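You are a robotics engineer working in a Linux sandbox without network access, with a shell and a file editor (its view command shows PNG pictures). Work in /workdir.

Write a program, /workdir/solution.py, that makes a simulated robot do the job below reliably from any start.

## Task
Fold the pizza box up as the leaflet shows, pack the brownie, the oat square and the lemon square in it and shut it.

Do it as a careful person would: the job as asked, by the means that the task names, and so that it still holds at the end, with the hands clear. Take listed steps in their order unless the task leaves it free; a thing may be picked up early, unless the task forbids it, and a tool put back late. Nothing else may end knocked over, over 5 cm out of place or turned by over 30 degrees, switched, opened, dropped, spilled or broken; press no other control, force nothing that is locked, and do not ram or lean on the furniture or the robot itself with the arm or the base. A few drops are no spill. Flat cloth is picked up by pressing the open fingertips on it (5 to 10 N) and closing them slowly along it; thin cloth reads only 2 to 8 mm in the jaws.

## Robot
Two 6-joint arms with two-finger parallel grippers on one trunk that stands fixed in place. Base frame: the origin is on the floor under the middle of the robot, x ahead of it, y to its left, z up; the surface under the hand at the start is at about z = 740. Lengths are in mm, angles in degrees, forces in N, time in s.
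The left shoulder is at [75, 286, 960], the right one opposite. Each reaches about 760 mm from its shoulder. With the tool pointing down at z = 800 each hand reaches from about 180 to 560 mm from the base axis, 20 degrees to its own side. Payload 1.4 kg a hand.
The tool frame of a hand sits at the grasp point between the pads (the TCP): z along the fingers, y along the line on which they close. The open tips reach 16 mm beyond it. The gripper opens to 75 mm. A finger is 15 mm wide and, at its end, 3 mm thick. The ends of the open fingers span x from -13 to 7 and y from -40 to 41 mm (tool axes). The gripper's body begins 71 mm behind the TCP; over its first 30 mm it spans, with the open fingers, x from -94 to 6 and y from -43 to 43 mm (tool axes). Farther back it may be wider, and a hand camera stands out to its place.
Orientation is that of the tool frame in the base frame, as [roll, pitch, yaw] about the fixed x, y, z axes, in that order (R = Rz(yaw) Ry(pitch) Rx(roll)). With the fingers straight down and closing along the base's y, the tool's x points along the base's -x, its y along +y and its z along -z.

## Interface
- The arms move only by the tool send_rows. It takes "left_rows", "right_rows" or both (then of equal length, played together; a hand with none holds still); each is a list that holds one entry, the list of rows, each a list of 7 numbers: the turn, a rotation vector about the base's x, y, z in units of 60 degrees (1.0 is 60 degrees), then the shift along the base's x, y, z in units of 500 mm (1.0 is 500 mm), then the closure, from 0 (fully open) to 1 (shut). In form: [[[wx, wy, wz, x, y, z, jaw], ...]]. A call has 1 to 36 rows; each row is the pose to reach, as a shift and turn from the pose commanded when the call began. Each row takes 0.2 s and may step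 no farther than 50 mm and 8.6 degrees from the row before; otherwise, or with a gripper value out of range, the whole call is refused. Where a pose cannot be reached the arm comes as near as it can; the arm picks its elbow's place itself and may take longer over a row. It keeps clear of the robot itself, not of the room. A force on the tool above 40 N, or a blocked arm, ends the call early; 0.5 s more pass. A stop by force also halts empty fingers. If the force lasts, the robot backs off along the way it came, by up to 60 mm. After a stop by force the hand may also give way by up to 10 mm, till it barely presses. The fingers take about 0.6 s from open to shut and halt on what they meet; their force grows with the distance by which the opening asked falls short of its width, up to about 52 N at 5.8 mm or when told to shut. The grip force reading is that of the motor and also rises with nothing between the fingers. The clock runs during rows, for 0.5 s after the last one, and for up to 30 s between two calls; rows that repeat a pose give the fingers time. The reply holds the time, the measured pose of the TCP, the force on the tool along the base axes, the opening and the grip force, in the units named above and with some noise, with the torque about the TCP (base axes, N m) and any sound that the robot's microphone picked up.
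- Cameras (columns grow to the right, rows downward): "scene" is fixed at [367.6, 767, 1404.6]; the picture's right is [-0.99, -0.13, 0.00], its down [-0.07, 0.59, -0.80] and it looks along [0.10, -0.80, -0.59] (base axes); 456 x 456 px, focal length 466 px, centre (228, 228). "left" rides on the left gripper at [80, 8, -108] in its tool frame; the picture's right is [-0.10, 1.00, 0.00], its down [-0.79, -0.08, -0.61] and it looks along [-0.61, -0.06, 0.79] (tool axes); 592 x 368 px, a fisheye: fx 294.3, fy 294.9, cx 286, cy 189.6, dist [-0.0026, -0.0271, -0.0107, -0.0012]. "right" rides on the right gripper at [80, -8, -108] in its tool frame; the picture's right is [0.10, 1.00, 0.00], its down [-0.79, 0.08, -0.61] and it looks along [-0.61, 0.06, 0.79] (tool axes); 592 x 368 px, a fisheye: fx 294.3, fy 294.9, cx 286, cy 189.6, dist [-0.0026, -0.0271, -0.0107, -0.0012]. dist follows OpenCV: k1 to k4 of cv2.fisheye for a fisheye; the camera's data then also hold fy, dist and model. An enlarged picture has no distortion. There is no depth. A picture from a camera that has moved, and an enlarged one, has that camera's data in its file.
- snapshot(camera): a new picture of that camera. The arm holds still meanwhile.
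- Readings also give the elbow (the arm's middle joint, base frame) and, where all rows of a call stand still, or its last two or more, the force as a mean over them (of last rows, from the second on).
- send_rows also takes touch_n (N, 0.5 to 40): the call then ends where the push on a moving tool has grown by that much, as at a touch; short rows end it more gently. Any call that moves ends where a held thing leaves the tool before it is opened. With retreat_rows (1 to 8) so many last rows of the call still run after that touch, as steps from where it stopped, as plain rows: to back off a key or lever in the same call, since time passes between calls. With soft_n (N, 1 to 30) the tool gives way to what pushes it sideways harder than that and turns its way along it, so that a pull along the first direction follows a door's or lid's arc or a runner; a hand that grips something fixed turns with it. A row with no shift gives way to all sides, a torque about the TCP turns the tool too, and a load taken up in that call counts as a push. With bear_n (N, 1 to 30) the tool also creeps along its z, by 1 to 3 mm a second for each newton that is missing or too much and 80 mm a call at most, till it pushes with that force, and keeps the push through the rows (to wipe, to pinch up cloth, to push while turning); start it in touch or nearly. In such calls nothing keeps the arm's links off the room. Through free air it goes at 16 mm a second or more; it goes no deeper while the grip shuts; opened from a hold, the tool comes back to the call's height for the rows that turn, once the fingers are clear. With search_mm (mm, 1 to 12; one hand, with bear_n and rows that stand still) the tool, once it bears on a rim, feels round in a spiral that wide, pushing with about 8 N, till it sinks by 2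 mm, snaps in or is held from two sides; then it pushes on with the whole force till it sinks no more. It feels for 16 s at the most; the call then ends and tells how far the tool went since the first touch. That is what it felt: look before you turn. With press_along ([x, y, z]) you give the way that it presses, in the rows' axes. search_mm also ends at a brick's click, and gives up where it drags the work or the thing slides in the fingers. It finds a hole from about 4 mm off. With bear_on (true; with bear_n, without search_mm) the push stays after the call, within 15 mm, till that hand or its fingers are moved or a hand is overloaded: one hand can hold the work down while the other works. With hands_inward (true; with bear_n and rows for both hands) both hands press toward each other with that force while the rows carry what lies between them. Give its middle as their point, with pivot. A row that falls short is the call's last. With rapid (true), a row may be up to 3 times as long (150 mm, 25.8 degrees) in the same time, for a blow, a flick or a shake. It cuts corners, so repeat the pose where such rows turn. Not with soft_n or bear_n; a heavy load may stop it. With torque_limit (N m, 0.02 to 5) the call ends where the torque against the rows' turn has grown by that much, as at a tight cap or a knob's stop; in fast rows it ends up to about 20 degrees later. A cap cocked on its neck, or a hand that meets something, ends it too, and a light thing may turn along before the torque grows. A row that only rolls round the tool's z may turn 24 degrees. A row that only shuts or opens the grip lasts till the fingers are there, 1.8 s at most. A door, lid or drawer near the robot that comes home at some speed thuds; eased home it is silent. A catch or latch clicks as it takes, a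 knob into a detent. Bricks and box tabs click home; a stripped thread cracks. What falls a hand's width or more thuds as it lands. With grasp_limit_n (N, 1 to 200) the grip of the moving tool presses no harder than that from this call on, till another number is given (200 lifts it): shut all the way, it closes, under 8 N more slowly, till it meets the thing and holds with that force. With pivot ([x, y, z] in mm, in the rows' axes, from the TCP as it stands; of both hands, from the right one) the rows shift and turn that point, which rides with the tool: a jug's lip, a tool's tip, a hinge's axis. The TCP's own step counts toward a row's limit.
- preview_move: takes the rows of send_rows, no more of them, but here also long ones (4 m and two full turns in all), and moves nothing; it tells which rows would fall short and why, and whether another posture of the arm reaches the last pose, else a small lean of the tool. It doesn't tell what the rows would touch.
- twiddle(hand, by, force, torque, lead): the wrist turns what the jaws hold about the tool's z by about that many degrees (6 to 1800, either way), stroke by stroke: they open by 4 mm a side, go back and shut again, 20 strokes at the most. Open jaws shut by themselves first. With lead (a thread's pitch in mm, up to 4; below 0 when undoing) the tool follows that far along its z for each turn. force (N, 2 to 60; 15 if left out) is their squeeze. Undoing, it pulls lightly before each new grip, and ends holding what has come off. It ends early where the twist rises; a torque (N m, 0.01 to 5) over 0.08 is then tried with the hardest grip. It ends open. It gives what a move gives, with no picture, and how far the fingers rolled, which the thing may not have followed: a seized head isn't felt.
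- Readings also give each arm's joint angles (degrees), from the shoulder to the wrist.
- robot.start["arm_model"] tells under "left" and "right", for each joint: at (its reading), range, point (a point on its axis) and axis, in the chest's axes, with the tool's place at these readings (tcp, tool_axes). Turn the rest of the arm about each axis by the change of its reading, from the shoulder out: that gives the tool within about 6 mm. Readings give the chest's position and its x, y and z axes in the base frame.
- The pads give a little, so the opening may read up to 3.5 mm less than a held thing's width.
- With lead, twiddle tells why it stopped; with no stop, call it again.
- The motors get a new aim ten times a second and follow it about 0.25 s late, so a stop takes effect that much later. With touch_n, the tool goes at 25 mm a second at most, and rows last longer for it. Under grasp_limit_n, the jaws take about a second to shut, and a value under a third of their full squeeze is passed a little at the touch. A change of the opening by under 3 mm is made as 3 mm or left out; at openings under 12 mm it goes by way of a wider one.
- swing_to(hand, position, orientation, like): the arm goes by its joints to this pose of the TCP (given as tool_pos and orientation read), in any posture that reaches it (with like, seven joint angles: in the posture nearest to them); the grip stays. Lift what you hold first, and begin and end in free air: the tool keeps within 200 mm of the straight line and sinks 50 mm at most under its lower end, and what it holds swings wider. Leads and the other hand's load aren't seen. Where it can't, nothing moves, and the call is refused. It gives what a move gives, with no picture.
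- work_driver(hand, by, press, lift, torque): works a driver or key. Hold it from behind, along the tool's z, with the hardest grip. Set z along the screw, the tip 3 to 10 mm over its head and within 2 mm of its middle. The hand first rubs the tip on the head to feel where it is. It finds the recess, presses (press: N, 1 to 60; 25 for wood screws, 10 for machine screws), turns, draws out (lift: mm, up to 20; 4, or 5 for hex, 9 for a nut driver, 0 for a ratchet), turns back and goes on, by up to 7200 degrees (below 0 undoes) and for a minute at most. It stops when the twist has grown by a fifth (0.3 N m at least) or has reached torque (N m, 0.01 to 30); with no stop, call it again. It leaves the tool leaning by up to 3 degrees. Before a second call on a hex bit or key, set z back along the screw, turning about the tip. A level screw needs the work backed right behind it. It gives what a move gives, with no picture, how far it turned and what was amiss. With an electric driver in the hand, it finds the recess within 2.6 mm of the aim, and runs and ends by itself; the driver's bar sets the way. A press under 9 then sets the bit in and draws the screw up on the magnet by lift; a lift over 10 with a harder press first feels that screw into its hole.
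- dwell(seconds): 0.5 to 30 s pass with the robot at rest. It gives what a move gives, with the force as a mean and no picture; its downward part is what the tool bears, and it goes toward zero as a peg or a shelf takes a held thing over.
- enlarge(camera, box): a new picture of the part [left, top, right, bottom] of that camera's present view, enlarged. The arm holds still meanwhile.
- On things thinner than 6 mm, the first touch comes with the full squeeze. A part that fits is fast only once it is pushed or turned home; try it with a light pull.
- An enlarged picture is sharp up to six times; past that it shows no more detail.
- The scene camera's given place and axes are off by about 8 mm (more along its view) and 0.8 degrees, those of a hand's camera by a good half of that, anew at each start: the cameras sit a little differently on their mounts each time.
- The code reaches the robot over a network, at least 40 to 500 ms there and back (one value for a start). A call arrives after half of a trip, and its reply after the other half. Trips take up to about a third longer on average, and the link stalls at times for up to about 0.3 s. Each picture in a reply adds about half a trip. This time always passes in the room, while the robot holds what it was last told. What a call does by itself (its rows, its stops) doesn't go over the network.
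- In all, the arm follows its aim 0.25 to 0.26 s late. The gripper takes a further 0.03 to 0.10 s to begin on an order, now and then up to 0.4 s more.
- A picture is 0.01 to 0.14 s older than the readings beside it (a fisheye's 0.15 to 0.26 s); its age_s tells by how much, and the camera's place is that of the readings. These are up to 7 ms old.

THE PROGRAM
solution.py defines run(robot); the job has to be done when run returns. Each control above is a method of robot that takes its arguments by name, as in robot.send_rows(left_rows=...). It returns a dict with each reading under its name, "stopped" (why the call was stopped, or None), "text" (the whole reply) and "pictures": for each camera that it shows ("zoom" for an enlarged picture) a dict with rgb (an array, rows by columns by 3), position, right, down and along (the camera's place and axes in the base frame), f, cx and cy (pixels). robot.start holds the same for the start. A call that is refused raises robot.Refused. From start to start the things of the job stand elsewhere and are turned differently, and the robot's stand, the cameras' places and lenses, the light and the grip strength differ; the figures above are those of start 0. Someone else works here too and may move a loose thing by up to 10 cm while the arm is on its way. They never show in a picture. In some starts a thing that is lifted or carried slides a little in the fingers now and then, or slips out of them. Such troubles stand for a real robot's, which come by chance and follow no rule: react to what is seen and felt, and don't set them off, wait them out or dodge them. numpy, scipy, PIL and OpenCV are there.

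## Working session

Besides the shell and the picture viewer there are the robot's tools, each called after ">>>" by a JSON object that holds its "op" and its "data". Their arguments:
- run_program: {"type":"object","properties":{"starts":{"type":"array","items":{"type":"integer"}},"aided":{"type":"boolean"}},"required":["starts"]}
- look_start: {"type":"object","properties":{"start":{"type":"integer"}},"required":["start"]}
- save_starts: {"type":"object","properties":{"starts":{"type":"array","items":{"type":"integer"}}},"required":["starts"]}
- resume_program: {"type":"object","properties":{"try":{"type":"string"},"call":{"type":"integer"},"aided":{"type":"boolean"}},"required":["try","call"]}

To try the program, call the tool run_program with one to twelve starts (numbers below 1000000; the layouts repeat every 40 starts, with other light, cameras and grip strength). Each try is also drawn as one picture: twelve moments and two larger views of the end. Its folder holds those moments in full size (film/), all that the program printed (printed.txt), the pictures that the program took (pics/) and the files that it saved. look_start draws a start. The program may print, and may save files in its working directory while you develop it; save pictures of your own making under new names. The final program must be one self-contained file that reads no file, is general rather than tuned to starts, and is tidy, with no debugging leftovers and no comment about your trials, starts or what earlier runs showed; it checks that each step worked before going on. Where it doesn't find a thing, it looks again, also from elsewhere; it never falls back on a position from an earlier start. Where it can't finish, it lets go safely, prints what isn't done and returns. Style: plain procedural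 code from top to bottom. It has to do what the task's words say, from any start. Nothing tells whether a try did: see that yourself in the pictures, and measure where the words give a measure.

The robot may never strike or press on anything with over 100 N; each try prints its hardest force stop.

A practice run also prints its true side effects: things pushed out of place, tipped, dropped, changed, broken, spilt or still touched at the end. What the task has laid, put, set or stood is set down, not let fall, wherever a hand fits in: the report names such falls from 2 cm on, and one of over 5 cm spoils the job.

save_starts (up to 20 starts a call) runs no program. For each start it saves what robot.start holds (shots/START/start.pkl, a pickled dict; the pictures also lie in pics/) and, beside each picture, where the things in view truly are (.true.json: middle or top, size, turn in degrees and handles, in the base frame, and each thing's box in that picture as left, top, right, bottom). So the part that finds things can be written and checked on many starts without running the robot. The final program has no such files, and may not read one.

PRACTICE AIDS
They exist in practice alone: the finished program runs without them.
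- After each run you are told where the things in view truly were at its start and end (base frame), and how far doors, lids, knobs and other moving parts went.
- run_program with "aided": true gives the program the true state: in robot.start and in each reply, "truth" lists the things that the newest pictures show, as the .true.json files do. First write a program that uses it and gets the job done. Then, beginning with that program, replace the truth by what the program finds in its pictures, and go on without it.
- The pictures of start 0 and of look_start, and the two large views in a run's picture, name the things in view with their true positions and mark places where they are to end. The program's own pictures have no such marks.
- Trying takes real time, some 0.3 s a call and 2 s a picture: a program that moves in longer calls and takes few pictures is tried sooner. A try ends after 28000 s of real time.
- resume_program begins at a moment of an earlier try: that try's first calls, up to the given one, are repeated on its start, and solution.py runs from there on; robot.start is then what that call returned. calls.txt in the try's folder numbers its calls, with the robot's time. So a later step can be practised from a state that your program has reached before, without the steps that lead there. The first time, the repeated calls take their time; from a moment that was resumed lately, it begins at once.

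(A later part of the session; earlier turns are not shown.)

```bash
cd /workdir; cat src/b_box.py
```

```text
# ---------------------------------------------------------------- the box

def mirrored(half):
    return half + [(-x, y) for x, y in half[::-1]]


def flipped(s, outline):
    return [(s * x, y) for x, y in outline]


# Each panel: its parent, a point of its crease, the way out from there and its outline, all as it lies flat.
PANELS = {'floor': (None, (0, 0), (0, 1), mirrored([(76.5, 81.6), (76.5, -81.6)])),
          'front wall': ('floor', (0, -81.6), (0, -1), mirrored([(76.3, -81.6), (76.3, -128.6)])),
          'wall top': ('front wall', (0, -128.6), (0, -1), mirrored([(72.4, -128.6), (72, -135.3)])),
          'inner wall': ('wall top', (0, -135.3), (0, -1), mirrored([(72, -135.3), (69.6, -178.4)])),
          'back wall': ('floor', (0, 81.6), (0, 1), mirrored([(75.5, 128.9), (75.5, 81.6)])),
          'lid': ('back wall', (0, 128.9), (0, 1), mirrored([(72, 280.4), (72, 128.9)])),
          'lid flap': ('lid', (0, 280.4), (0, 1), mirrored([(54.8, 318.5), (66.4, 280.4)]))}
LATCHED = {'front wall': 89.4, 'wall top': 87.6, 'inner wall': 92.5, 'left side': 89.5, 'right side': 89.5,
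           'left front ear': 90, 'right front ear': 90}  # the angles that the tabs in their slots fix
SIDE = {-1: 'left', 1: 'right'}
for s, name in SIDE.items():
    PANELS[name + ' side'] = ('floor', (76.5 * s, 0), (s, 0), flipped(
        s, [(76.5, 78.25), (121.9, 78.25), (121.9, -78.25), (76.5, -78.25)]))
    PANELS[name + ' front ear'] = (name + ' side', (0, -78.25), (0, -1), flipped(
        s, [(78.6, -78.25), (119.9, -78.25), (119.8, -117.2), (109.6, -136.9), (78.6, -136.9)]))
    PANELS[name + ' back ear'] = (name + ' side', (0, 78.25), (0, 1), flipped(
        s, [(78.7, 78.25), (78.7, 131.9), (110.5, 131.9), (120, 112.4), (120, 78.25)]))
    PANELS[name + ' lid wing'] = ('lid', (72 * s, 0), (s, 0), flipped(
        s, [(72, 273), (109.7, 258.1), (109.8, 176.7), (102.6, 162.3), (94.8, 150), (86.9, 141.1), (79, 135.9),
            (72, 134.2)]))


def panel_frames(angles):
    """Turn and shift that take each panel from flat to its place in the box frame."""
    frames = {}
    for name, (parent, crease, out, _) in PANELS.items():
        R0, t0 = frames[parent] if parent else (np.eye(3), np.zeros(3))
        crease, R = np.array([*crease, 1.5]), turn(np.array([out[1], -out[0], 0.0]), angles.get(name, 0))
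        frames[name] = (R0 @ R, t0 + R0 @ (crease - R @ crease))
    return frames


def spread(outline, step=8):
    """Points all over a panel."""
    P = np.array(outline, 'f4')
    grid = np.mgrid[P[:, 0].min():P[:, 0].max():step, P[:, 1].min():P[:, 1].max():step].reshape(2, -1).T
    points = [p for p in grid if cv2.pointPolygonTest(P, (float(p[0]), float(p[1])), False) > 0]
    for a, b in zip(P, np.roll(P, 1, 0)):
        points += list(np.linspace(a, b, int(norm(b - a) / step) + 2))
    return np.c_[points, np.full(len(points), 1.5)]


PANEL_POINTS = {name: spread(panel[3]) for name, panel in PANELS.items()}


def card_points(angles, skip=()):
    return np.vstack([PANEL_POINTS[name] @ R.T + t for name, (R, t) in panel_frames(angles).items() if name not in skip])


def placed(x, y, yaw):
    return np.array([x, y, TABLE]), turn(UP, yaw)


def yaw_of(R):
    return np.degrees(np.arctan2(R[1, 0], R[0, 0]))


def spot_of(place):
    return np.array([*place[0][:2], yaw_of(place[1])])


def to_box(p):
    return (p - S['place'][0]) @ S['place'][1]


def from_box(p):
    return np.asarray(p, float) @ S['place'][1].T + S['place'][0]


# ---------------------------------------------------------------- keeping clear

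# The arm as balls (x, y, z, radius): a finger and the gripper in the tool frame, the rest on its links.
FINGER = np.array([(0, 2, 8, 6), (-8, 5, -15, 13), (-15, 9, -44, 20), (-50, 10, -50, 15), (-82, 11, -56, 15)], float)
PALM = np.array([(-20, 22, -78, 24), (-68, 22, -78, 24), (-20, -22, -78, 24), (-68, -22, -78, 24), (-44, 0, -105, 32),
                 (-44, 0, -135, 32), (-44, 0, -166, 32), (92, 0, -120, 22), (20, 0, -118, 10), (55, 0, -119, 10)], float)
LIMBS = {3: np.array([(399, 0, 1319, 40), (399, 0, 1349, 44), (325, 0, 1284, 38), (362, 0, 1314, 38)], float),
         2: np.array([(x, 0, 1284, 35) for x in (275, 225, 175, 125, 80)], float),
         1: np.array([(80, 0, z, 40) for z in (1224, 1145, 1066)], float)}
RADII = np.vstack([FINGER, FINGER, PALM, *LIMBS.values()])[:, 3]
CELL, MAP_CORNER, MAP_SHAPE = 4.0, np.array([0, -700.0]), (250, 350)  # the map of the table


def balls(hand, q, w):
    L = links(hand, q)
    R, p = L[5][0] @ TOOL, L[5][0] @ TCP + L[5][1]
    finger = FINGER[:, :3] + np.asarray(w, float)[..., None, None] * [0, 0.5, 0] + 0 * p[..., None, :]
    tool = np.concatenate([finger, finger * [1, -1, 1], PALM[:, :3] + 0 * p[..., None, :]], -2)
    limbs = [B[:, :3] @ inverse(L[i][0]) + L[i][1][..., None, :] for i, B in LIMBS.items()]
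    return np.concatenate([tool @ inverse(R) + p[..., None, :]] + limbs, -2)


def on_map(distances, P):
    cell = np.clip(((P[..., :2] - MAP_CORNER) / CELL + 0.5).astype(int), 0, np.array(MAP_SHAPE) - 1)
    return distances[cell[..., 0], cell[..., 1]]


def off_body(hand, B):
    """Least distance of the balls from the robot's chest and shoulder."""
    d = np.minimum(np.hypot(np.maximum(B[..., 0] - 161, 0), np.maximum(B[..., 2] - 857, 0)),
                   np.hypot(B[..., 0] - 60, B[..., 1] - 300 * SIGN[hand]) - 57)
    return (d - RADII)[..., :-6].min(-1)


def room(hand, B):
    """Least distance of the balls from the robot's body, the table and the things on it."""
    d = B[..., 2] - TABLE - 3
    d[..., [0, 1, 5, 6]] = 999
    for distances, top in S['things']:
        d = np.minimum(d, np.hypot(on_map(distances, B), np.maximum(B[..., 2] - top, 0)))
    return np.minimum((d - RADII).min(-1), off_body(hand, B))


def off_card(B, angles=None, skip=()):
    """Least distance of the balls from the panels that stand up."""
    P = card_points(angles or S['angles'], skip)
    P = np.vstack([from_box(P[P[:, 2] > 8]), np.zeros(3)])
    return (np.minimum(cKDTree(P).query(B, distance_upper_bound=120)[0], 120) - RADII).min(-1)


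def apart(B, other):
    """Least distance of the balls from those of the other arm, in any of its poses."""
    A, C = B.reshape(-1, 3).astype('f4'), other.reshape(-1, 3).astype('f4')
    d = np.sqrt(np.maximum((A * A).sum(1)[:, None] + (C * C).sum(1) - 2 * A @ C.T, 0))
    d -= np.tile(RADII, len(C) // len(RADII)).astype('f4')
    return (d.min(1).reshape(B.shape[:-1]) - RADII).min(-1)


def arm_now(hand):
    """The arm where it is and where it is aimed."""
    return balls(hand, np.array([S[hand]['aim'], S[hand]['sent']]), S[hand]['w'])


def reach(hand, way):
    """Joint angles, their margins and the balls along a way, and the balls where its forces aim the arm."""
    P, R = tool_poses(way)
    Q, margin = backward(hand, P, R)
    W = [k['w'] or 0 for k in way]
    push = overshoot(hand, Q, np.array([k['p'] for k in way]), np.array([k['F'] for k in way]))
    return Q, margin, balls(hand, Q, W), balls(hand, Q + push, W)


def between(points):
    return np.vstack([np.linspace(a, b, int(np.degrees(abs(b - a).max()) / 3.5) + 2)[1:]
                      for a, b in zip(points[:-1], points[1:])])


def raised(hand, p, R, z):
    """Joint angles at the highest place up to z over a pose that the arm reaches."""
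    Q, margin = backward(hand, p + np.linspace(0, max(z - p[2], 0), 9)[:, None] * UP, R + np.zeros((9, 1, 1)))
    return Q[max(np.cumprod(margin > 2).sum() - 1, 0)]


def travel(hand, target, load=0, wait=0):
    """Go to a waypoint in free air by a route that keeps clear of everything; a load hangs that far down."""
    arm, dice = S[hand], np.random.default_rng(0)
    w = arm['w'] if target['w'] is None else target['w']
    start, end = forward(hand, arm['aim']), (target['p'] - target['R'] @ target['off'], target['R'])
    goal, margin = backward(hand, *end)
    if margin < -1:
        raise Setback('a pose is beyond the %s arm' % hand)
    other, best = arm_now(OTHER[hand]), (-np.inf, None)
    for attempt in range(160):
        heights = [0, 860, 900, 950][attempt] + np.zeros(2) if attempt < 4 else dice.uniform(800, 1000, 2)
        a, b = raised(hand, *start, heights[0]), raised(hand, *end, heights[1])
        middle = (a + b) / 2 + (attempt > 3) * dice.normal(0, [0.3, 0.35, 0.25, 0.3, 0.25, 0.2])
        Q = between([arm['aim'], a, np.clip(middle, Q_LOW + 0.1, Q_HIGH - 0.1), b, goal])
        B = balls(hand, Q, max(w, arm['w']))
        tips = forward(hand, Q)[0][:, 2] - 14 - load - TABLE
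        clear = np.min([room(hand, B) * 2, off_card(B - load * UP) * 1.5, apart(B, other) - 5, tips], 0)
        score = clear.min() - min(clear[0], clear[-1], 30)
        if score > best[0]:
            best = (score, Q)
        if score > -3:
            break
    if best[0] < -20:
        raise Setback('no clear way for the %s arm' % hand)
    p, R = forward(hand, np.vstack([arm['aim'], best[1]]))
    cost = np.cumsum(np.maximum(norm(np.diff(p, axis=0)) / 38, np.degrees(norm(rotvec(R[1:] @ inverse(R[:-1])))) / 7.2))
    at = np.linspace(0, cost[-1], int(cost[-1]) + 2)[1:]
    Q = np.array([np.interp(at, np.r_[0, cost], np.r_[first, column]) for first, column in zip(arm['aim'], best[1].T)]).T
    arm['F'], arm['off'] = np.zeros(3), target['off']
    follow({hand: (Q, [w] * len(Q), 0)}, wait=wait)


def park(hand):
    """Take a hand out of the way, to its own side of the box."""
    y = np.clip(SIGN[hand] * S['place'][0][1] + 310, 330, 560)
    target = pose([250, y * SIGN[hand], 975], turn(UP, SIGN[hand] * (y - 300) / 6) @ DOWN, 75)
    if norm(fingertips(hand) - target['p']) > 60:
        travel(hand, target)


def lift_off(hand, height=70, w=None):
    """Stop pushing and go straight up."""
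    p, R = forward(hand, S[hand]['aim'])
    top = forward(hand, raised(hand, p, R, p[2] + height))[0]
    move(hand, [pose(p + R @ TIP, R, w, n=3), pose(top + R @ TIP, R)])


def recover():
    """After a setback: let go, lift clear and make the arms' commands known again."""
    for hand in HANDS:
        for _ in range(3):
            try:
                if fingertips(hand)[2] < 880 or S[hand]['F'].any():
                    lift_off(hand, w=min(opening(hand) + 20, 75))
                if S[hand].pop('adrift', False):
                    p, R = forward(hand, S[hand]['sent'])
                    S['reply'] = S['robot'].swing_to(
                        hand=hand, position=p.tolist(), like=list(S['reply'][hand + '_joint angles']),
                        orientation=Rotation.from_matrix(R).as_euler('xyz', degrees=True).tolist())
                break
            except (Setback, S['robot'].Refused):
                take_over(hand, opening(hand))
                S[hand]['adrift'] = True


def attempt(action, *arguments):
    """Do something, and tell whether it went through without a setback."""
    try:
        action(*arguments)
        return True
    except (Setback, S['robot'].Refused) as setback:
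        print('Setback:', setback)
        recover()
        return False


def merit(hand, way, skip=None, angles=None):
    """How safely the arm goes a way on the box (under 0: not at all), and its balls on it, as reached and as aimed."""
    way = on_box(way)
    margin = backward(hand, *tool_poses(way))[1].min()
    if margin < 0:
        return 4 * margin - 20, None
    _, _, B, aimed = reach(hand, way)
    score = min(4 * margin, 2 * room(hand, B).min(), 2 * off_body(hand, aimed).min() + 10)
    if skip is not None and score > 0:
        score = min(score, 3 * off_card(B, angles, skip).min())
    return score, np.stack([B, aimed], 1)


def best_of(plans):
    return max(plans, key=lambda plan: plan[0])
```

```bash
cd /workdir; kill -- -$(cat /tmp/bash_jobs.1000/0ca54c7623af/pid); cat src/e_fold.py
```

```text
# ---------------------------------------------------------------- shifting the box and holding it down

def on_table(points):
    """How far behind the table's front edge these points of the box are."""
    return from_box(points)[..., 0].min() - S['edge']


def slide(way, low):
    """Poses in the box frame of a hand that slides the box through these places."""
    return [pose(to_box(c + R @ low['p']), S['place'][1].T @ R @ low['R'], low['w'], F=low['F']) for c, R in way]


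def drag(target):
    """Press on the box with open jaws and slide it to a place, or part of the way there."""
    here, spots = spot_of(S['place']), (0, 40) + (170,) * int(S['angles']['back wall'] < 5)
    for part in (1, 0.5, 0.25):
        stops, plans = [placed(*(here + (target - here) * t)) for t in np.linspace(0, part, 4)], []
        for hand, y, pitch, spin in product(HANDS, spots, (0, 20, -20), range(0, 360, 30)):
            way = slide(stops, pose([0, y, 3], turn(UP, spin) @ turn(Y_AXIS, pitch) @ DOWN, 66, F=-12 * UP))
            way = [shifted(way[0], 60 * UP, F=0 * UP)] + way + [shifted(way[-1], 60 * UP, F=0 * UP)]
            score = min(merit(hand, way)[0], on_table([k['p'] for k in way]) - 25, 40)
            if score > 0:
                score = min(score, merit(hand, way[:2], ())[0])
            plans.append((score - abs(pitch) / 5 - abs(y - 40) / 15, hand, way))
        score, hand, way = best_of(plans)
        if score > 5:
            break
    if score < -5:
        raise Setback('the box cannot be dragged')
    first, last = way[1], way[-2]
    pull = 5 * (last['p'] - first['p']) / max(norm(last['p'] - first['p']), 8)
    park(OTHER[hand])
    approach(hand, way[0])
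    work(hand, [shifted(first, 10 * UP, F=0 * UP), dict(first, F=0 * UP), first])
    work(hand, [dict(k, F=k['F'] + pull) for k in way[1:-1]], step=10, swing=2)
    work(hand, [dict(last, n=2), dict(last, F=0 * UP), way[-1]])
    S['place'] = stops[-1]


def free_places(ideal):
    """Where the box is, and where it can be slid without touching anything, nearest to the ideal place first."""
    here, P = spot_of(S['place']), card_points(S['angles'])[::4]
    spots = ideal + np.mgrid[-60:91:15, -120:121:15, -24:25:12].reshape(3, -1).T
    spots = np.vstack([here, spots[np.abs(spots - here).max(1) > 8]])
    gaps = []
    for t in np.linspace(0, 1, 6):
        at = here + t * (spots - here)
        Q = P[:, :2] @ inverse(turn(UP, at[:, 2]))[:, :2, :2] + at[:, None, :2]
        gaps.append(np.min([Q[..., 0] - 136] + [on_map(distances, Q) + 99 * (TABLE + P[:, 2] > top + 8)
                                                for distances, top in S['things']], (0, 2)))
    free = (np.min(gaps, 0) >= min(gaps[0][0] - 2, 8)) & (gaps[-1] >= 14)
    free[0] = gaps[0][0] > 2 or not free.any()
    cost = norm((spots - ideal) * [1, 0.5, 2.2]) - 25 * (np.arange(len(spots)) == 0)
    return spots[free][cost[free].argsort()]


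def arrange(ideal, planner, *arguments):
    """Plan a step, after sliding the box to a place that suits it."""
    for turns_left in range(5, -1, -1):
        place, plans = S['place'], []
        for spot in free_places(np.array(ideal, float))[:60] if turns_left else [spot_of(place)]:
            S['place'] = placed(*spot)
            here = norm(spot - spot_of(place)) < 1
            plan = planner(*arguments)
            plans.append((plan[0] + 5 * here, here, spot, plan))
            if plans[-1][0] > 11:
                break
        S['place'] = place
        score, here, spot, plan = best_of(plans)
        if here and score > 0:
            return plan[1:]
        if here:
            break
        attempt(drag, spot)
        look()
    raise Unfinished('the arms do not reach the box')


def holds(hand, spots, press, turns=LEANS):
    """Ways to press on the box with shut fingers at one of the spots: score, spot, turn and balls."""
    turns, spots = np.tile(turns, (len(spots), 1, 1)), np.repeat(spots, len(turns), 0)
    c, R = from_box(spots), S['place'][1] @ turns
    Q, margin = backward(hand, c - R @ TIP, R)
    spots, turns, c, Q, margin = (v[(margin > 6) & (c[:, 0] > S['edge'] + 15)] for v in (spots, turns, c, Q, margin))
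    B, aimed = balls(hand, Q, 0), balls(hand, Q + overshoot(hand, Q, c, -press * UP), 0)
    score = np.min([(margin - 3) * 3, room(hand, B) * 2, off_body(hand, aimed) * 2], 0)
    for lift in (0, 25, 50):
        score[score > 10] = np.minimum(score[score > 10], 3 * off_card(B[score > 10] + lift * UP))
    return [v[score > 10] for v in (score, spots, turns, B, aimed)]


def best_hold(options, other):
    """The hold that keeps best clear of the other arm."""
    score, spots, turns, B, aimed = options
    if other is None or not len(score):
        return -99, None
    gap = np.minimum(apart(B, other), apart(aimed, other)) - 15
    total = np.minimum(np.minimum(score, gap), 36) + 0.02 * (np.minimum(score, 60) + np.minimum(gap, 60))
    return total.max(), pose(spots[total.argmax()], turns[total.argmax()], 0)


def hold_down(hand, hold, press):
    park(OTHER[hand])
    approach(hand, shifted(hold, 65 * UP))
    work(hand, [shifted(hold, 10 * UP), hold, dict(hold, F=-press * UP)], grasp_limit_n=20)


def range_of(name, low, high):
    return [{name: angle} for angle in range(low, high + 1, 2)]


# ---------------------------------------------------------------- sides, wings and the lid's flap

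# Each of them: the middle of its crease, its length and the angle at which it should come to rest.
FLAPS = {'left side': ((-76.5, 0), 45.4, 87), 'right side': ((76.5, 0), 45.4, 87), 'lid flap': ((0, 280.4), 38.1, 30),
         'left lid wing': ((-72, 212), 37.8, 93), 'right lid wing': ((72, 212), 37.8, 93)}


def flap_grip(name, side, pitch, shift):
    """How a hand stands astride a flap: `side` tells which finger is the inner one."""
    inward = -np.array([*PANELS[name][2], 0.0])
    R = np.array([np.cross(inward * side, -UP), inward * side, -UP]).T @ turn(Y_AXIS, pitch)
    return dict(crease=np.array([*FLAPS[name][0], 1.5]) + shift * np.cross(UP, inward), inward=inward,
                length=FLAPS[name][1], side=side, R=R, heel=-4 * np.sign(pitch))


def astride(g, a, z, tilt, span, w, press=0, along=0, finger=1, n=0):
    """The inner fingertip (finger -1: the outer) a inside the crease and z over it; a tilt lifts the outer one."""
    return pose(g['crease'] + a * g['inward'] + z * UP, turn(np.cross(UP, g['inward']), tilt) @ g['R'], w,
                (g['heel'], finger * g['side'] * (span / 2 + 1), 14), along * g['inward'] - press * UP, n)


def ratchet(hand, g, start, level):
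    """With one finger on the crease, take the flap's edge on the other and tilt it up, a little more each time."""
    L = g['length']
    wide = L + 13
    approach(hand, astride(g, 7, 60, 6, wide, wide))
    work(hand, [astride(g, 7, 12, level, wide, wide), astride(g, 7, 1.5, level, wide, wide, n=2),
                astride(g, 7, 1.5, level, wide, wide, 17, 2)], grasp_limit_n=20)
    work(hand, [astride(g, 1, 1.5, level, L, L, 17, 1, n=4)], wait=1)
    for tilt in (30, 45, 48)[int(start > 8) + int(start > 20):]:
        work(hand, [astride(g, 2, 1.5, level, L, 0, 17, 2)], wait=5, grasp_limit_n=10)
        span = opening(hand)
        work(hand, [astride(g, 3, 1.5, tilt, span, 0, 17)], swing=5)
        slipped = opening(hand) < max(span - 9, 0.6 * L)
        work(hand, [astride(g, 3, 1.5, tilt, wide, wide, 17, n=3)])
        if slipped or tilt == 48:
            break
        work(hand, [astride(g, 3, 1.5, level, wide, wide, 17)])
    work(hand, [astride(g, 3, 1.5, tilt - 10, wide, wide, 5), astride(g, 15, 10, 10, wide, wide),
                astride(g, 25, 20, 2, 75, 75, n=3), astride(g, 25, 60, 2, 75, 75)])


def stroke_way(g, start, end, top=42, press=17):
    """Fold a raised flap over with the outer finger while the inner one holds the box down; and the way back."""
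    L = g['length']
    a = min(68 - L * cosd(start), L + 11)

    def point(angle, r):
        return np.array([-r * cosd(angle) - 1.5 * sind(angle), r * sind(angle) - 1.5 * cosd(angle)])

    def polar(v):
        return norm(v), np.degrees(np.arctan2(v[1], -v[0]))

    last = min(end, 90 + top)
    (d0, e0), (d1, e1) = polar(point(start, L) - [a, 1.5]), polar(point(last, L) - [a, 1.5])
    first_depth, last_depth = d0 * sind(e0 - 2), max(8, d1 * sind(e1 - top))
    way = [astride(g, a, 55, 2, 75, 75), astride(g, a, 10, 2, 75, 75), astride(g, a, 1.5, 2, 75, 75, n=2),
           astride(g, a, 1.5, 2, 75, 75, press)]
    for t in np.linspace(0, 1, int((last - start) / 6) + 1):
        d, e = polar(point(start + t * (last - start), L) - [a, 1.5])
        depth = first_depth + t * (last_depth - first_depth)
        w, tilt = np.sqrt(d * d - depth * depth) - 1, min(top, e - np.degrees(np.arcsin(depth / d)))
        way.append(astride(g, a, 1.5, tilt, w, w, press, 3))
    for i, angle in enumerate(np.linspace(last, end, int((end - last) / 4) + 1)[1:]):
        tip = point(angle, L - last_depth)
        d, e = polar(tip - [a, 3])
        w, tilt = d - 2, min(top, e)
        way.append(astride(g, *tip, tilt, w, w, min(24, press + (angle - last) / 1.5), 7 * (180 - angle) / 45, -1, 1 if i else 3))
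    return way, [astride(g, a, 1.5, tilt, w, w, 12), astride(g, a, 1.5, 12, 70, 70, 12, n=7),
                 astride(g, a, 1.5, 12, 70, 70), astride(g, a, 55, 5, 70, 70)]


def stroke(hand, g, start, end):
    way, back = stroke_way(g, start, end)
    approach(hand, way[0])
    work(hand, way[1:], wait=1, grasp_limit_n=40)
    work(hand, back)


def plan_flap(name):
    plans, L = [], FLAPS[name][1]
    for side, pitch, shift in product((1, -1), (0, 12, -12, 24, -24), (0, -15, 15)):
        g = flap_grip(name, side, pitch, shift)
        way = [astride(g, 7, 60, 6, L + 13, L + 13), astride(g, 7, 1.5, -5, L + 13, L + 13, 17), astride(g, 3, 1.5, 48, L, L, 17)]
        if FLAPS[name][2] > 40:
            way += [astride(g, 35, 1.5, 2, 75, 75, 17), astride(g, L + 11, 1.5, 42, 30, 30, 20), astride(g, L + 11, 55, 5, 70, 70)]
        for hand in HANDS:
            score = min(merit(hand, way, descendants([name]))[0], on_table([k['p'] for k in way]) - 15, 24)
            plans.append((score - abs(pitch) / 4 - abs(shift) / 5, hand, g))
    return best_of(plans)


def fold_flap(name, ideal):
    """Fold a flap beyond its angle, in stages, until it springs back to that angle."""
    goal = FLAPS[name][2]
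    end, levels = 16.5 + goal / 0.595, [-4.5, -3, -6]
    for _ in range(12):
        hand, g = arrange(ideal, plan_flap, name)
        start = S['angles'][name]
        park(OTHER[hand])
        if start < 30:
            attempt(ratchet, hand, g, start, levels[0])
            levels = levels[1:] + levels[:1]
        elif start < 66:
            attempt(stroke, hand, g, start, 115 if start < 50 else 140)
        elif attempt(stroke, hand, g, start, end):
            end = min(end + 5, 177)
        look([range_of(name, -4, 110)], slant=25 * (start < 30))
        if S['angles'][name] > goal - 3.5:
            return
    raise Unfinished('the %s does not stay folded' % name)


# ---------------------------------------------------------------- the ears

def ear_name(sx, sy):
    return SIDE[sx] + (' front ear' if sy < 0 else ' back ear')


def ear_way(sx, sy, pitch, end, r=43, z=22):
    """Sweep an ear round with the inner finger and pinch it against its side wall; and the way back."""
    R, depth, start = leaning(pitch, 0, 90), 43 - z, S['angles'][ear_name(sx, sy)]
    edge = 7 + depth * np.tan(np.radians(max(pitch, 0))) if sy > 0 else 6 + (depth - 2) * np.tan(np.radians(41 - pitch))
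    wall = 76.5 + 30 * cosd(S['angles'][SIDE[sx] + ' side'])

    def at(e, up=0):
        inner = wall - r * sind(e) + 1.5 * cosd(e) + 5 * np.clip(3 * cosd(e), 0, 1)
        w = max(wall + 1.5 + np.interp(e, [125, 150], [7, 0]) - inner, 13)
        push = np.interp(e, [start, start + 20, 125, 150], [0, 2, 3, 0]) * np.array([-sx * cosd(e), -sy * sind(e), 0])
        return pose([sx * (inner + w / 2), sy * (78.25 + r * cosd(e) + 1.5 * sind(e) + edge), z + up], R, w, F=push)

    sweep = [at(start - 14, 45), at(start - 14)] + [at(e) for e in np.arange(end, start - 14, -8)[::-1]]
    return sweep, [dict(k, F=np.zeros(3)) for k in [at(e) for e in (150, 135, 120, 105, 90, 72)] + [at(72, 45)]]


def plan_ear(sx, sy):
    spots = [(x, y, 3) for x in (-45, 0, 45) for y in (-112, -45, 0, 45, 112) if np.hypot(x - 60 * sx, y - 78 * sy) > 90]
    plans = [(-99,)]
    for hand in HANDS:
        own = [(*merit(hand, ear_way(sx, sy, pitch, 166)[0][::2]), pitch) for pitch in (0, 12, 24)]
        if best_of(own)[0] > best_of(plans)[0]:
            options = holds(OTHER[hand], spots, 15)
            for score, B, pitch in own:
                clear, hold = best_hold(options, B)
                plans.append((min(min(score, 36) - pitch / 10, clear), hand, pitch, hold))
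    return best_of(plans)


def sweep_ear(sx, sy, end, hand, pitch, hold):
    hold_down(OTHER[hand], hold, 15)
    sweep, back = ear_way(sx, sy, pitch, end)
    approach(hand, sweep[0])
    work(hand, sweep[1:-5], grasp_limit_n=200)
    work(hand, sweep[-5:], wait=1)
    work(hand, back)
    park(hand)
    lift_off(OTHER[hand])


def fold_ear(sx, sy, ideal):
    name = ear_name(sx, sy)
    for end in (166, 168, 170, 172, 172):
        attempt(sweep_ear, sx, sy, end, *arrange(ideal, plan_ear, sx, sy))
        look([range_of(name, -10, 110)])
        if S['angles'][name] > 82:
            return
    raise Unfinished('the %s does not stay folded' % name)


# ---------------------------------------------------------------- the front wall

FRONT = [{'front wall': a, 'wall top': 0.42 * b, 'inner wall': 0.58 * b}
         for a in range(0, 92, 4) for b in range(0, 151, 10) if b < 3 * a + 5]
FRONT.append({name: LATCHED[name] for name in FRONT[0]})


def tip_way(sx, lean, cam, angle=45):
    """Clamp a side wall, tip the tray onto its front strip, so that the table bends that, and set it down."""
    R = leaning(-lean, 0, 90 * cam)
    grip, hinge = np.array([78 * sx, -15, 14]), np.array([0, -81.6, 0])

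    def at(a, press):
        return pose(hinge + turn(X_AXIS, a) @ (grip - hinge), turn(X_AXIS, a) @ R, 0, F=-press * UP)

    up = [at(a, 4) for a in np.linspace(0, angle, 7)[1:]]
    return ([pose(grip + 65 * UP, R, 45), pose(grip, R, 45), pose(grip, R, 0, n=5)], up,
            up[-2::-1] + [at(0, 0), pose(grip, R, 35, n=3), pose(grip + 65 * UP, R, 35)])


def plan_tip():
    plans = []
    for hand, sx, lean, cam in product(HANDS, SIDE, (5, 15, 25), (1, -1)):
        ways = tip_way(sx, lean, cam)
        score = min(merit(hand, ways[0] + ways[1])[0], on_table([0, -115, 0]), 30)
        plans.append((score - abs(lean - 15) / 5 - 4 * (cam < 0), hand, ways))
    return best_of(plans)


def tip_tray(hand, ways):
    park(OTHER[hand])
    approach(hand, ways[0][0])
    work(hand, ways[0][1:], grasp_limit_n=200)
    if not 1 < opening(hand) < 6:
        raise Setback('the side wall is not in the jaws')
    work(hand, ways[1], swing=4)
    work(hand, ways[2], swing=4)


def strip_point(front, top, r):
    """(y, z) on the outer face of the inner wall, r from its crease, with the front wall and the top folded so far."""
    def along(a):
        return np.array([-cosd(a), sind(a)])

    return [-81.6, 1.5] + 47 * along(front) + 6.7 * along(front + top / 2) + r * along(front + top) + 1.5 * along(front + top - 90)


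def roll_way(pitch, x):
    """For the right hand: raise the front strip, push it up and over the ears, and fold the inner wall down."""
    R, front = leaning(0, pitch), S['angles']['front wall']
    top = S['angles']['wall top'] + S['angles']['inner wall']

    def at(y, z, w, finger, F=(0, 0), n=0):
        return pose([x, y, z], R, w, (4, -finger * w / 2, 14), (0, *F), n)

    def against(a, b):
        return strip_point(a, b, 46) - [0, 14] if a + b < 90 else strip_point(a, b, 32)

    rise = []
    if front < 32:
        y, z = against(front, top)
        rise = [at(y - 12, z + 55, 70, -1), at(y - 12, max(z, 4), 70, -1), at(y, max(z, 4), 70, -1, (2.5, 0))]
        for a in np.linspace(front, 86, 9)[1:]:
            rise.append(at(*against(a, top + 0.35 * (a - front)), np.interp(a, [25, 60], [70, 45]), -1,
                           (np.interp(a, [20, 90], [3, 3.5]), np.interp(a, [20, 70], [1.5, 0]))))
        rise += [at(*against(65, 18), 45, -1), at(*against(42, 6), 45, -1), at(*against(42, 6) + [0, 55], 45, -1)]
        front, top = 42, 6
    if top < 50:
        over = [at(*against(front, top) + [-14, 55], 4, 1, n=4), at(*against(front, top) + [-14, 0], 4, 1)]
        over += [at(*against(front + t * (90 - front), top + t * max(34 - top, 0)) - [5, 0], w, 1, (f, 0))
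                 for t, w, f in ((0.27, 8, 1), (0.54, 24, 2), (0.79, 40, 3), (1, 56, 4))]
        over += [at(*strip_point(90, b, 32) - [4 * cosd(b), 0], 62, 1, np.array([cosd(b) + 0.1, -sind(b)]) * (2.5 + b / 18))
                 for b in (48, 60, 72, 84, 96)]
    else:
        y, z = strip_point(front, 0, -12)
        over = [at(y - 14, z + 75, 75, -1), at(y - 14, z + 30, 75, -1)]
        over += [at(*strip_point(a, top, 32) + [-4, 2], 62, 1, (2, -2)) for a in (70, 80, 90)]
    down = [at(*strip_point(90, b, 32), w, 1, (-g, -f), 2) for b, w, g, f in
            ((110, 62, 2, 8), (124, 56, 3, 8), (136, 42, 2, 8), (148, 30, 0, 7), (160, 21, 0, 5), (172, 14, 0, 4), (180, 8, 0, 3))]
    return rise, over, down


def plan_roll():
    plans = [(-99,)]
    for s, hand in SIDE.items():
        own = []
        for pitch, x in product((10, 22, 35), (10, 35)):
            ways = [sided(s, way) for way in roll_way(pitch, x)]
            own.append((*merit(hand, sum(ways, [])), ways, (35 - pitch) / 10 + (35 - x) / 20))
        if best_of(own)[0] > best_of(plans)[0]:
            floor = holds(OTHER[hand], [(x * s, y, 3) for x in (-35, -20, 0, 20) for y in (10, 30, 50)], 20)
            wall = holds(OTHER[hand], [(-48 * s, -75.5, 66)], 30, LEANS[(abs(LEANS[:, 0, 1]) > 0.8) & (LEANS[:, 2, 2] < -0.85)])
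            for score, B, ways, oddity in own:
                if score > 0:
                    (clear, hold), (free, seat) = best_hold(floor, B[-18::2]), best_hold(wall, B[-1:])
                    plans.append((min(score, clear, free + 4, 30) - oddity, hand, ways, hold, seat))
    return best_of(plans)


def roll_over(hand, ways, hold, seat):
    """Roll the inner wall over the ears, pinch the double wall and press it down till its tabs click home."""
    holder, (rise, over, down) = OTHER[hand], ways
    hold_down(holder, hold, 20)
    approach(hand, (rise + over)[0])
    work(hand, (rise + over)[1:], grasp_limit_n=200)
    work(hand, down)
    work(hand, [dict(down[-1], w=0, n=6)], grasp_limit_n=8)
    lift_off(holder)
    if not 7 < opening(hand) < 14:
        raise Setback('the inner wall is not down')
    travel(holder, on_box([shifted(seat, 30 * UP)])[0])
    seat = shifted(seat, -14 * UP)
    work(holder, [seat] + [dict(seat, F=-press * UP, n=3) for press in (8, 16, 24, 30)], wait=2)
    lift_off(holder, 50)
    park(holder)
    lift_off(hand, w=35)


def fold_front(ideal):
    for _ in range(7):
        if S['angles']['front wall'] < 9:
            attempt(tip_tray, *arrange(ideal, plan_tip))
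        else:
            attempt(roll_over, *arrange(ideal, plan_roll))
        look([FRONT], slant=25)
        if S['angles']['inner wall'] == LATCHED['inner wall']:
            return
    raise Unfinished('the front wall does not lock')
```

```bash
cd /workdir; cat src/f_pack.py src/g_run.py
```

```text
# ---------------------------------------------------------------- the back wall and the lid

LID = [{'back wall': a, 'lid': b} for a in range(0, 91, 6) for b in range(0, 93, 4) if b < 2 * a + 5]


def along(a):
    return np.array([0, cosd(a), sind(a)])


def lid_point(back, lid, r):
    return np.array([0, 81.6, 1.5]) + 47.3 * along(back) + r * along(back + lid)


def lid_angle():
    return S['angles']['back wall'] + S['angles']['lid']


def peg(back, lid, x, push=0, gap=0):
    """For the right hand: its shut fingers reach in from the side and lie against the lid's outer face."""
    inward = along(back + lid + 90)
    slope, yaw = np.interp(back + lid, [40, 80, 163], [10, 0, 50]), np.interp(back + lid, [50, 95], [15, 0])
    R = turn(UP, -yaw) @ leaning(0, 90 - slope, 90)
    edge = (72 - x) * (R[:, 2] @ inward / R[0, 2] + 0.3 * abs(R[:, 1] @ inward)) + 7 * abs(R[:, 0] @ inward)
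    return pose(lid_point(back, lid, 112) + x * X_AXIS - (max(4, edge) + 1.5 + gap) * inward, R, 0, F=push * inward)


def peg_sweep(back, lid, end, x):
    totals = np.linspace(back + lid, end, 9)
    backs = np.minimum(back + 0.9 * (totals - totals[0]), 90)
    return [peg(a, total - a, x, min((total - totals[0]) / 30, 2)) for a, total in zip(backs, totals)]


def clamp(tip, pitch, w=0, up=0, press=0, n=0):
    """For the left hand: the front wall is in its jaws, and the box is tipped up about its front edge."""
    hinge = np.array([0, -83, 0])
    return pose(hinge + turn(X_AXIS, tip) @ ([-14, -78.2, 32] - hinge) + up * UP, leaning(tip, -pitch), w, F=-press * UP, n=n)


def plan_raise():
    plans, sweep = [], peg_sweep(23, 18, 118, 45)
    for (s, hand), pitch in product(SIDE.items(), (27, 18)):
        pegs = sided(s, [shifted(sweep[0], 58 * X_AXIS)] + sweep)
        clamps = sided(s, [clamp(0, pitch, 30, 70), clamp(0, pitch, 30), clamp(0, pitch, n=5), clamp(22, pitch, press=2),
                           clamp(0, pitch, press=5), clamp(0, pitch, 30, n=3)])
        (score, B), (holding, H) = merit(hand, pegs), merit(OTHER[hand], clamps)
        score = min(score, holding, on_table([0, -90, 0]), 30)
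        if score > 0:
            score = min(score, apart(B, H[2:4]).min() - 15)
        plans.append((score - (27 - pitch) / 3, hand, pegs, clamps))
    return best_of(plans)


def sweep_lid(hand, pegs, clamps):
    """Tip the box so that a hand gets under the lid, and swing the lid past the upright and back."""
    holder = OTHER[hand]
    park(hand)
    approach(holder, clamps[0])
    work(holder, clamps[1:3], grasp_limit_n=200)
    if not 6 < opening(holder) < 13:
        raise Setback('the front wall is not in the jaws')
    work(holder, clamps[3:4], swing=4)
    travel(hand, on_box(pegs)[0])
    work(hand, pegs[1:2])
    work(holder, clamps[4:5], swing=4)
    for i in range(2, len(pegs), 2):
        work(hand, pegs[i:i + 2])
        if norm(pushing(hand)) > 8:
            break
    work(hand, [dict(k, F=0 * UP) for k in pegs[i::-1]])
    work(holder, [clamps[5], clamps[0]])
    S['angles'].update({'back wall': 44, 'lid': 6})


def raise_lid(ideal):
    for _ in range(4):
        attempt(sweep_lid, *arrange(ideal, plan_raise))
        look([LID], slant=25)
        if lid_angle() > 38:
            return
    raise Unfinished('the lid does not stay up')


def on_flap(R, lid, flap, gap=0, r=25):
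    """Fingertips on the outer face of the lid's flap, with the force that holds both creases at these angles."""
    outward, inward = along(90 + lid + flap), along(180 + lid + flap)
    push = 7.5 * (flap - max(S['angles']['lid flap'], 0.6 * (flap - 16.5))) / r
    rub = (300 - push * (151.5 * cosd(flap) + r)) / (151.5 * sind(flap))
    return pose(lid_point(90, lid, 151.5) + r * outward - (5 + gap) * inward + 32 * X_AXIS, R, 0,
                F=(push * inward + rub * outward) * (push > 0))


def tuck_way(tilt, pitch, spin):
    """For the left hand: take the lid over by its flap, bend the flap in, lower it behind the front wall and leave."""
    R, lid, rest = leaning(tilt, -pitch, spin), S['angles']['lid'], S['angles']['lid flap']
    way = [on_flap(R, lid, rest, 35), on_flap(R, lid, rest, 6), on_flap(R, max(lid, 60) + 4, rest + 10)]
    way += [on_flap(R, *angles) for angles in ((66, max(70, rest + 14)), (68, 85), (69, 100), (70, 113),
                                               (74, 112), (78, 108), (81, 103), (81, 96))]
    return way + [dict(way[-1], F=-3 * UP), shifted(way[-1], [0, -10, 3], F=0 * UP), shifted(way[-1], [0, -14, 30], F=0 * UP)]


def prop_way(tilt, pitch, spin):
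    """For the right hand: its shut fingers come to stand against the top of the back wall."""
    low = pose([32, 87.5 + 20 * np.tan(np.radians(tilt)), 30], leaning(tilt, pitch, spin), 0)
    return [shifted(low, [0, 18, 60]), shifted(low, [0, 12, 0]), low, dict(low, F=-16 * Y_AXIS)]


def stop_way(tilt, pitch, spin):
    """For the left hand: its shut fingers stand before the front wall."""
    low = pose([25, -87, 20], leaning(tilt, -pitch, spin), 0)
    return [shifted(low, [0, -22, 45]), shifted(low, [0, -14, 0]), low]


def best_lean(hand, s, make, tilts, pitches, other, angles=None):
    """The best lean for a way, the first ones preferred, with the other arm at those balls and the box at these angles."""
    plans = []
    for lean in product(tilts, pitches, (180, 0)):
        score, B = merit(hand, sided(s, make(*lean)), angles and LATCHED, angles)
        if score > 0 and other is not None:
            score = min(score, apart(B, other).min() - 12)
        plans.append((min(score, 30) - 1.5 * tilts.index(lean[0]) - pitches.index(lean[1]), lean, B))
    return best_of(plans)


def plan_shut():
    angles, plans = S['angles'], []
    sweep = peg_sweep(angles['back wall'], angles['lid'], 132, 25) + [peg(90, lid, 25, 2) for lid in (48, 54, 60)]
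    first = peg(angles['back wall'], angles['lid'], 25, gap=12)
    sweep = [shifted(first, 78 * X_AXIS), first] + [dict(k, F=k['F'] - 0.5 * norm(k['F']) * UP) for k in sweep[1:]]
    S['angles'] = dict(angles, **{'back wall': 90, 'lid': 60})
    for s, hand in SIDE.items():
        score, B = merit(hand, sided(s, sweep))
        if score < 0:
            plans.append((score,))
            continue
        stop = best_lean(OTHER[hand], s, stop_way, (24, 18, 32, 12), (24, 12, 36, 0), B[-6:-3], dict(S['angles'], lid=42))
        prop = best_lean(hand, s, prop_way, (0, 10, 20, 30), (15, 28, 40, 0), None)
        tuck = best_lean(OTHER[hand], s, tuck_way, (42, 36, 48, 30), (12, 0, 24, 36),
                         None if prop[2] is None else np.vstack([B[-1:], prop[2][2:]]))
        plans.append((min(score, stop[0], prop[0], tuck[0], on_table([0, -90, 0])), hand, sweep, stop[1], prop[1], tuck[1]))
    S['angles'] = angles
    return best_of(plans)


def tuck_in(hand, sweep, stop, prop, tuck):
    """One hand brings the lid down and then props the box from behind, while the other tucks the flap in."""
    front, s = OTHER[hand], -SIGN[hand]
    pegs, stops, props = (sided(s, way) for way in (sweep, stop_way(*stop), prop_way(*prop)[:3]))
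    park(hand)
    approach(front, stops[0])
    work(front, stops[1:])
    travel(hand, on_box(pegs)[0])
    work(hand, pegs[1:-3])
    work(front, stops[1::-1])
    S['angles'].update({'back wall': 90, 'lid': 42})
    park(front)
    work(hand, pegs[-3:])
    S['angles']['lid'] = 60
    look([range_of('lid', 44, 76), range_of('lid flap', 20, 76)], slant=20, only=front)
    tucks, closer = sided(s, tuck_way(*tuck)), np.zeros(3)
    travel(front, on_box(tucks)[0])
    work(front, tucks[1:3], step=12)
    S['angles']['lid'] += 4
    lift_off(hand, 40)
    travel(hand, on_box(props)[0])
    work(hand, props[1:])

    def squeeze(way):
        move_hands({front: on_box([shifted(k, closer, n=3) for k in way]),
                    hand: on_box([shifted(props[-1], -closer * Y_AXIS, F=-k['F'] * Y_AXIS, n=3) for k in way])}, wait=1)

    squeeze(tucks[3:7])
    for _ in range(3):
        tip, rear = to_box(fingertips(front)) - tucks[6]['p'], to_box(fingertips(hand)) - props[-1]['p']
        closer = np.clip(closer + [0, 1.2 * (rear[1] - tip[1]), -0.8 * tip[2]], -20, 20)
        squeeze(tucks[6:7])
    squeeze(tucks[7:11])
    closer = closer * UP
    squeeze(tucks[11:])
    work(hand, props[1::-1])
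    S['angles'].update({'lid': 79, 'lid flap': 92})


def plan_press():
    plans = [(-99,)]
    for hand in HANDS:
        score, spots, turns, _, _ = holds(hand, [lid_point(90, S['angles']['lid'], 130) + 12 * UP], 12)
        plans += [(min(a, 30) - 30 * (1 + R[2, 2]), hand, pose(p, R, 0)) for a, p, R in zip(score, spots, turns)]
    return best_of(plans)


def press_lid(hand, hold):
    low = dict(hold, p=lid_point(90, 90, 130) + 2 * UP)
    park(OTHER[hand])
    approach(hand, shifted(hold, 40 * UP))
    work(hand, [hold, dict(low, F=-5 * UP), dict(low, F=-12 * UP, n=3)], step=8, wait=3)
    work(hand, [dict(low, n=4), shifted(low, 70 * UP)])
    S['angles'].update({'back wall': 90, 'lid': 90})


def shut_lid(ideal):
    rest = S['angles']['lid flap']
    for _ in range(8):
        if lid_angle() > 158:
            attempt(press_lid, *arrange(spot_of(S['place']), plan_press))
        else:
            S['angles']['lid flap'] = rest
            attempt(tuck_in, *arrange(ideal, plan_shut))
            rest = 58
        look([LID, range_of('lid flap', 30, 96)], slant=40)
        if lid_angle() > 175 and S['angles']['lid flap'] > 80:
            return
    raise Unfinished('the lid does not stay shut')


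# ---------------------------------------------------------------- the cakes

CAKE = 42.0
CAKE_SPOTS = [(0, -28), (-36, 31), (36, 31)]


def views_on(hand, target, radius, count):
    """Pictures of a spot from different sides."""
    points = target + radius * turn(UP, np.arange(0, 360, 15)) @ X_AXIS
    Q, slants, seen = viewpoints(hand, target, 190 + 0.7 * radius, points)
    p, R = forward(hand, Q)
    eyes, score, views = p + R @ S['cameras'][hand][1][0], seen.mean(1) - 0.02 * abs(slants - 22), []
    for _ in range(min(count, len(Q))):
        best = (score - 0.1 * abs(Q - S[hand]['aim']).max(1)).argmax()
        attempt(lambda: views.append(go_and_see(hand, Q[best])))
        score -= np.exp(-norm(eyes - eyes[best]) / 90)
    return views


def find_cakes():
    attempt(park, 'left')
    views = views_on('right', np.array([430, min(S['place'][0][1] - 300, -160), TABLE + 31]), 200, 4)
    return cakes_in(views)


def cake_spots():
    """Free spots on the box's floor, the best first."""
    spots = np.array(CAKE_SPOTS + list(product(range(-42, 43, 14), range(-28, 41, 8))), float)
    for other in S['packed']:
        spots = spots[(abs(spots - other) > [50, 57]).any(1)]
    return spots


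def plan_cake(middle, yaw):
    plans, local = [(-99,)], to_box(middle - 15.5 * UP)
    for spot, (s, hand), pitch, quarter in product(cake_spots()[:1], SIDE.items(), (15, 25, 35, 45), range(4)):
        spin = yaw - yaw_of(S['place'][1]) + 90 * quarter
        held, level = turn(UP, spin) @ leaning(0, s * pitch, 90 + 90 * s), leaning(0, s * pitch, 90 + 90 * s)
        halfway = turn(UP, ((spin + 180) % 360 - 180) / 2) @ level
        gate = np.array([np.clip(local[0], -135, 135), spot[1], 62])
        taking = [pose(local + 50 * UP, held, 75), pose(local + 8 * UP, held, 75), pose(local, held, 75)]
        carrying = [pose([*local[:2], 50], held, 0), pose([*(local + gate)[:2] / 2, 52], halfway, 0), pose(gate, level, 0),
                    pose([*spot, 62], level, 0), pose([*spot, 14], level, 0), pose([*spot, 5.5], level, 0, n=2)]
        leaving = [pose([*spot, 5.5], level, 55, n=3), pose([*spot, 75], level, 55)]
        way = [shifted(k, 32 * UP) for k in taking] + [shifted(k, 8 * UP) for k in carrying + leaving]
        Q, margin = backward(hand, *tool_poses(on_box(taking + carrying)))
        score = min(4 * margin.min(), merit(hand, way, ())[0], 30) - 99 * (abs(np.diff(Q[:, 5])).max() > 2)
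        plans.append((score - abs(pitch - 22) / 5 - 2 * abs(Q[0, 5] - Q[-1, 5]), hand, taking, carrying, leaving))
    return best_of(plans)


def holding_cake(hand):
    if not CAKE - 6 < opening(hand) < CAKE + 5:
        raise Setback('no cake is in the jaws')


def carry_cake(hand, taking, carrying, leaving):
    park(OTHER[hand])
    travel(hand, on_box(taking)[0], wait=1)
    if not cake_at(snapshot(hand), from_box(taking[-1]['p']) + 15.5 * UP):
        raise Setback('the cake has moved')
    work(hand, taking[1:])
    work(hand, [dict(taking[-1], w=0, n=2)], grasp_limit_n=4, wait=3)
    holding_cake(hand)
    work(hand, carrying[:-2])
    holding_cake(hand)
    work(hand, carrying[-2:])
    holding_cake(hand)
    work(hand, leaving)
    S['packed'].append(carrying[-1]['p'][:2])


def pack_cakes(ideal):
    S['packed'], cakes = [], []
    for _ in range(10):
        if not cakes:
            cakes = find_cakes()
            look()
        if cakes and not attempt(carry_cake, *arrange(ideal, plan_cake, *cakes.pop(0))):
            cakes = []
        if len(S['packed']) == 3:
            views_on('right', from_box([0, 0, 22]), 60, 2)
            look()
            return
    raise Unfinished('only %d of the cakes are in the box' % len(S['packed']))


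# ---------------------------------------------------------------- the job

def station(x, nearest, farthest=1000, sideways=(60, 150)):
    """A good place for the box: about x ahead of the robot, and within these distances of the table's edge."""
    return np.clip(x, S['edge'] + nearest, S['edge'] + farthest), np.clip(S['place'][0][1], *sideways), -90


def fold_sides():
    for name in SIDE.values():
        fold_flap(name + ' side', station(400, 140, 235))


def fold_ears():
    for sy, sx in product(SIDE, SIDE):
        fold_ear(sx, sy, station(400, 140, 235))


def fold_front_wall():
    fold_front(station(400, 140, 235))


def fold_lid_flaps():
    for name in ('lid flap', 'right lid wing', 'left lid wing'):
        fold_flap(name, station(255, -20, sideways=(130, 250)))


STEPS = [('finding the box', survey), ('folding the sides up', fold_sides), ('folding the ears in', fold_ears),
         ('locking the front wall', fold_front_wall), ("creasing the lid's wings and flap", fold_lid_flaps),
         ('raising the back wall and the lid', lambda: raise_lid(station(365, 100))),
         ('packing the cakes', lambda: pack_cakes(station(365, 100))),
         ('shutting the lid', lambda: shut_lid(station(380, 100, sideways=(40, 110))))]


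def run(robot):
    S.update(robot=robot, reply=robot.start, errors={hand: ERRORS for hand in HANDS}, things=[],
             angles={name: 0 for name in PANELS}, place=placed(360, 130, -90))
    for hand in HANDS:
        take_over(hand, 75)
    for n, (_, step) in enumerate(STEPS):
        try:
            step()
        except Unfinished as reason:
            print('Stopped because %s. Not done: %s.' % (reason, ', '.join(name for name, _ in STEPS[n:])))
            break
    recover()
    for hand in HANDS:
        attempt(park, hand)
```

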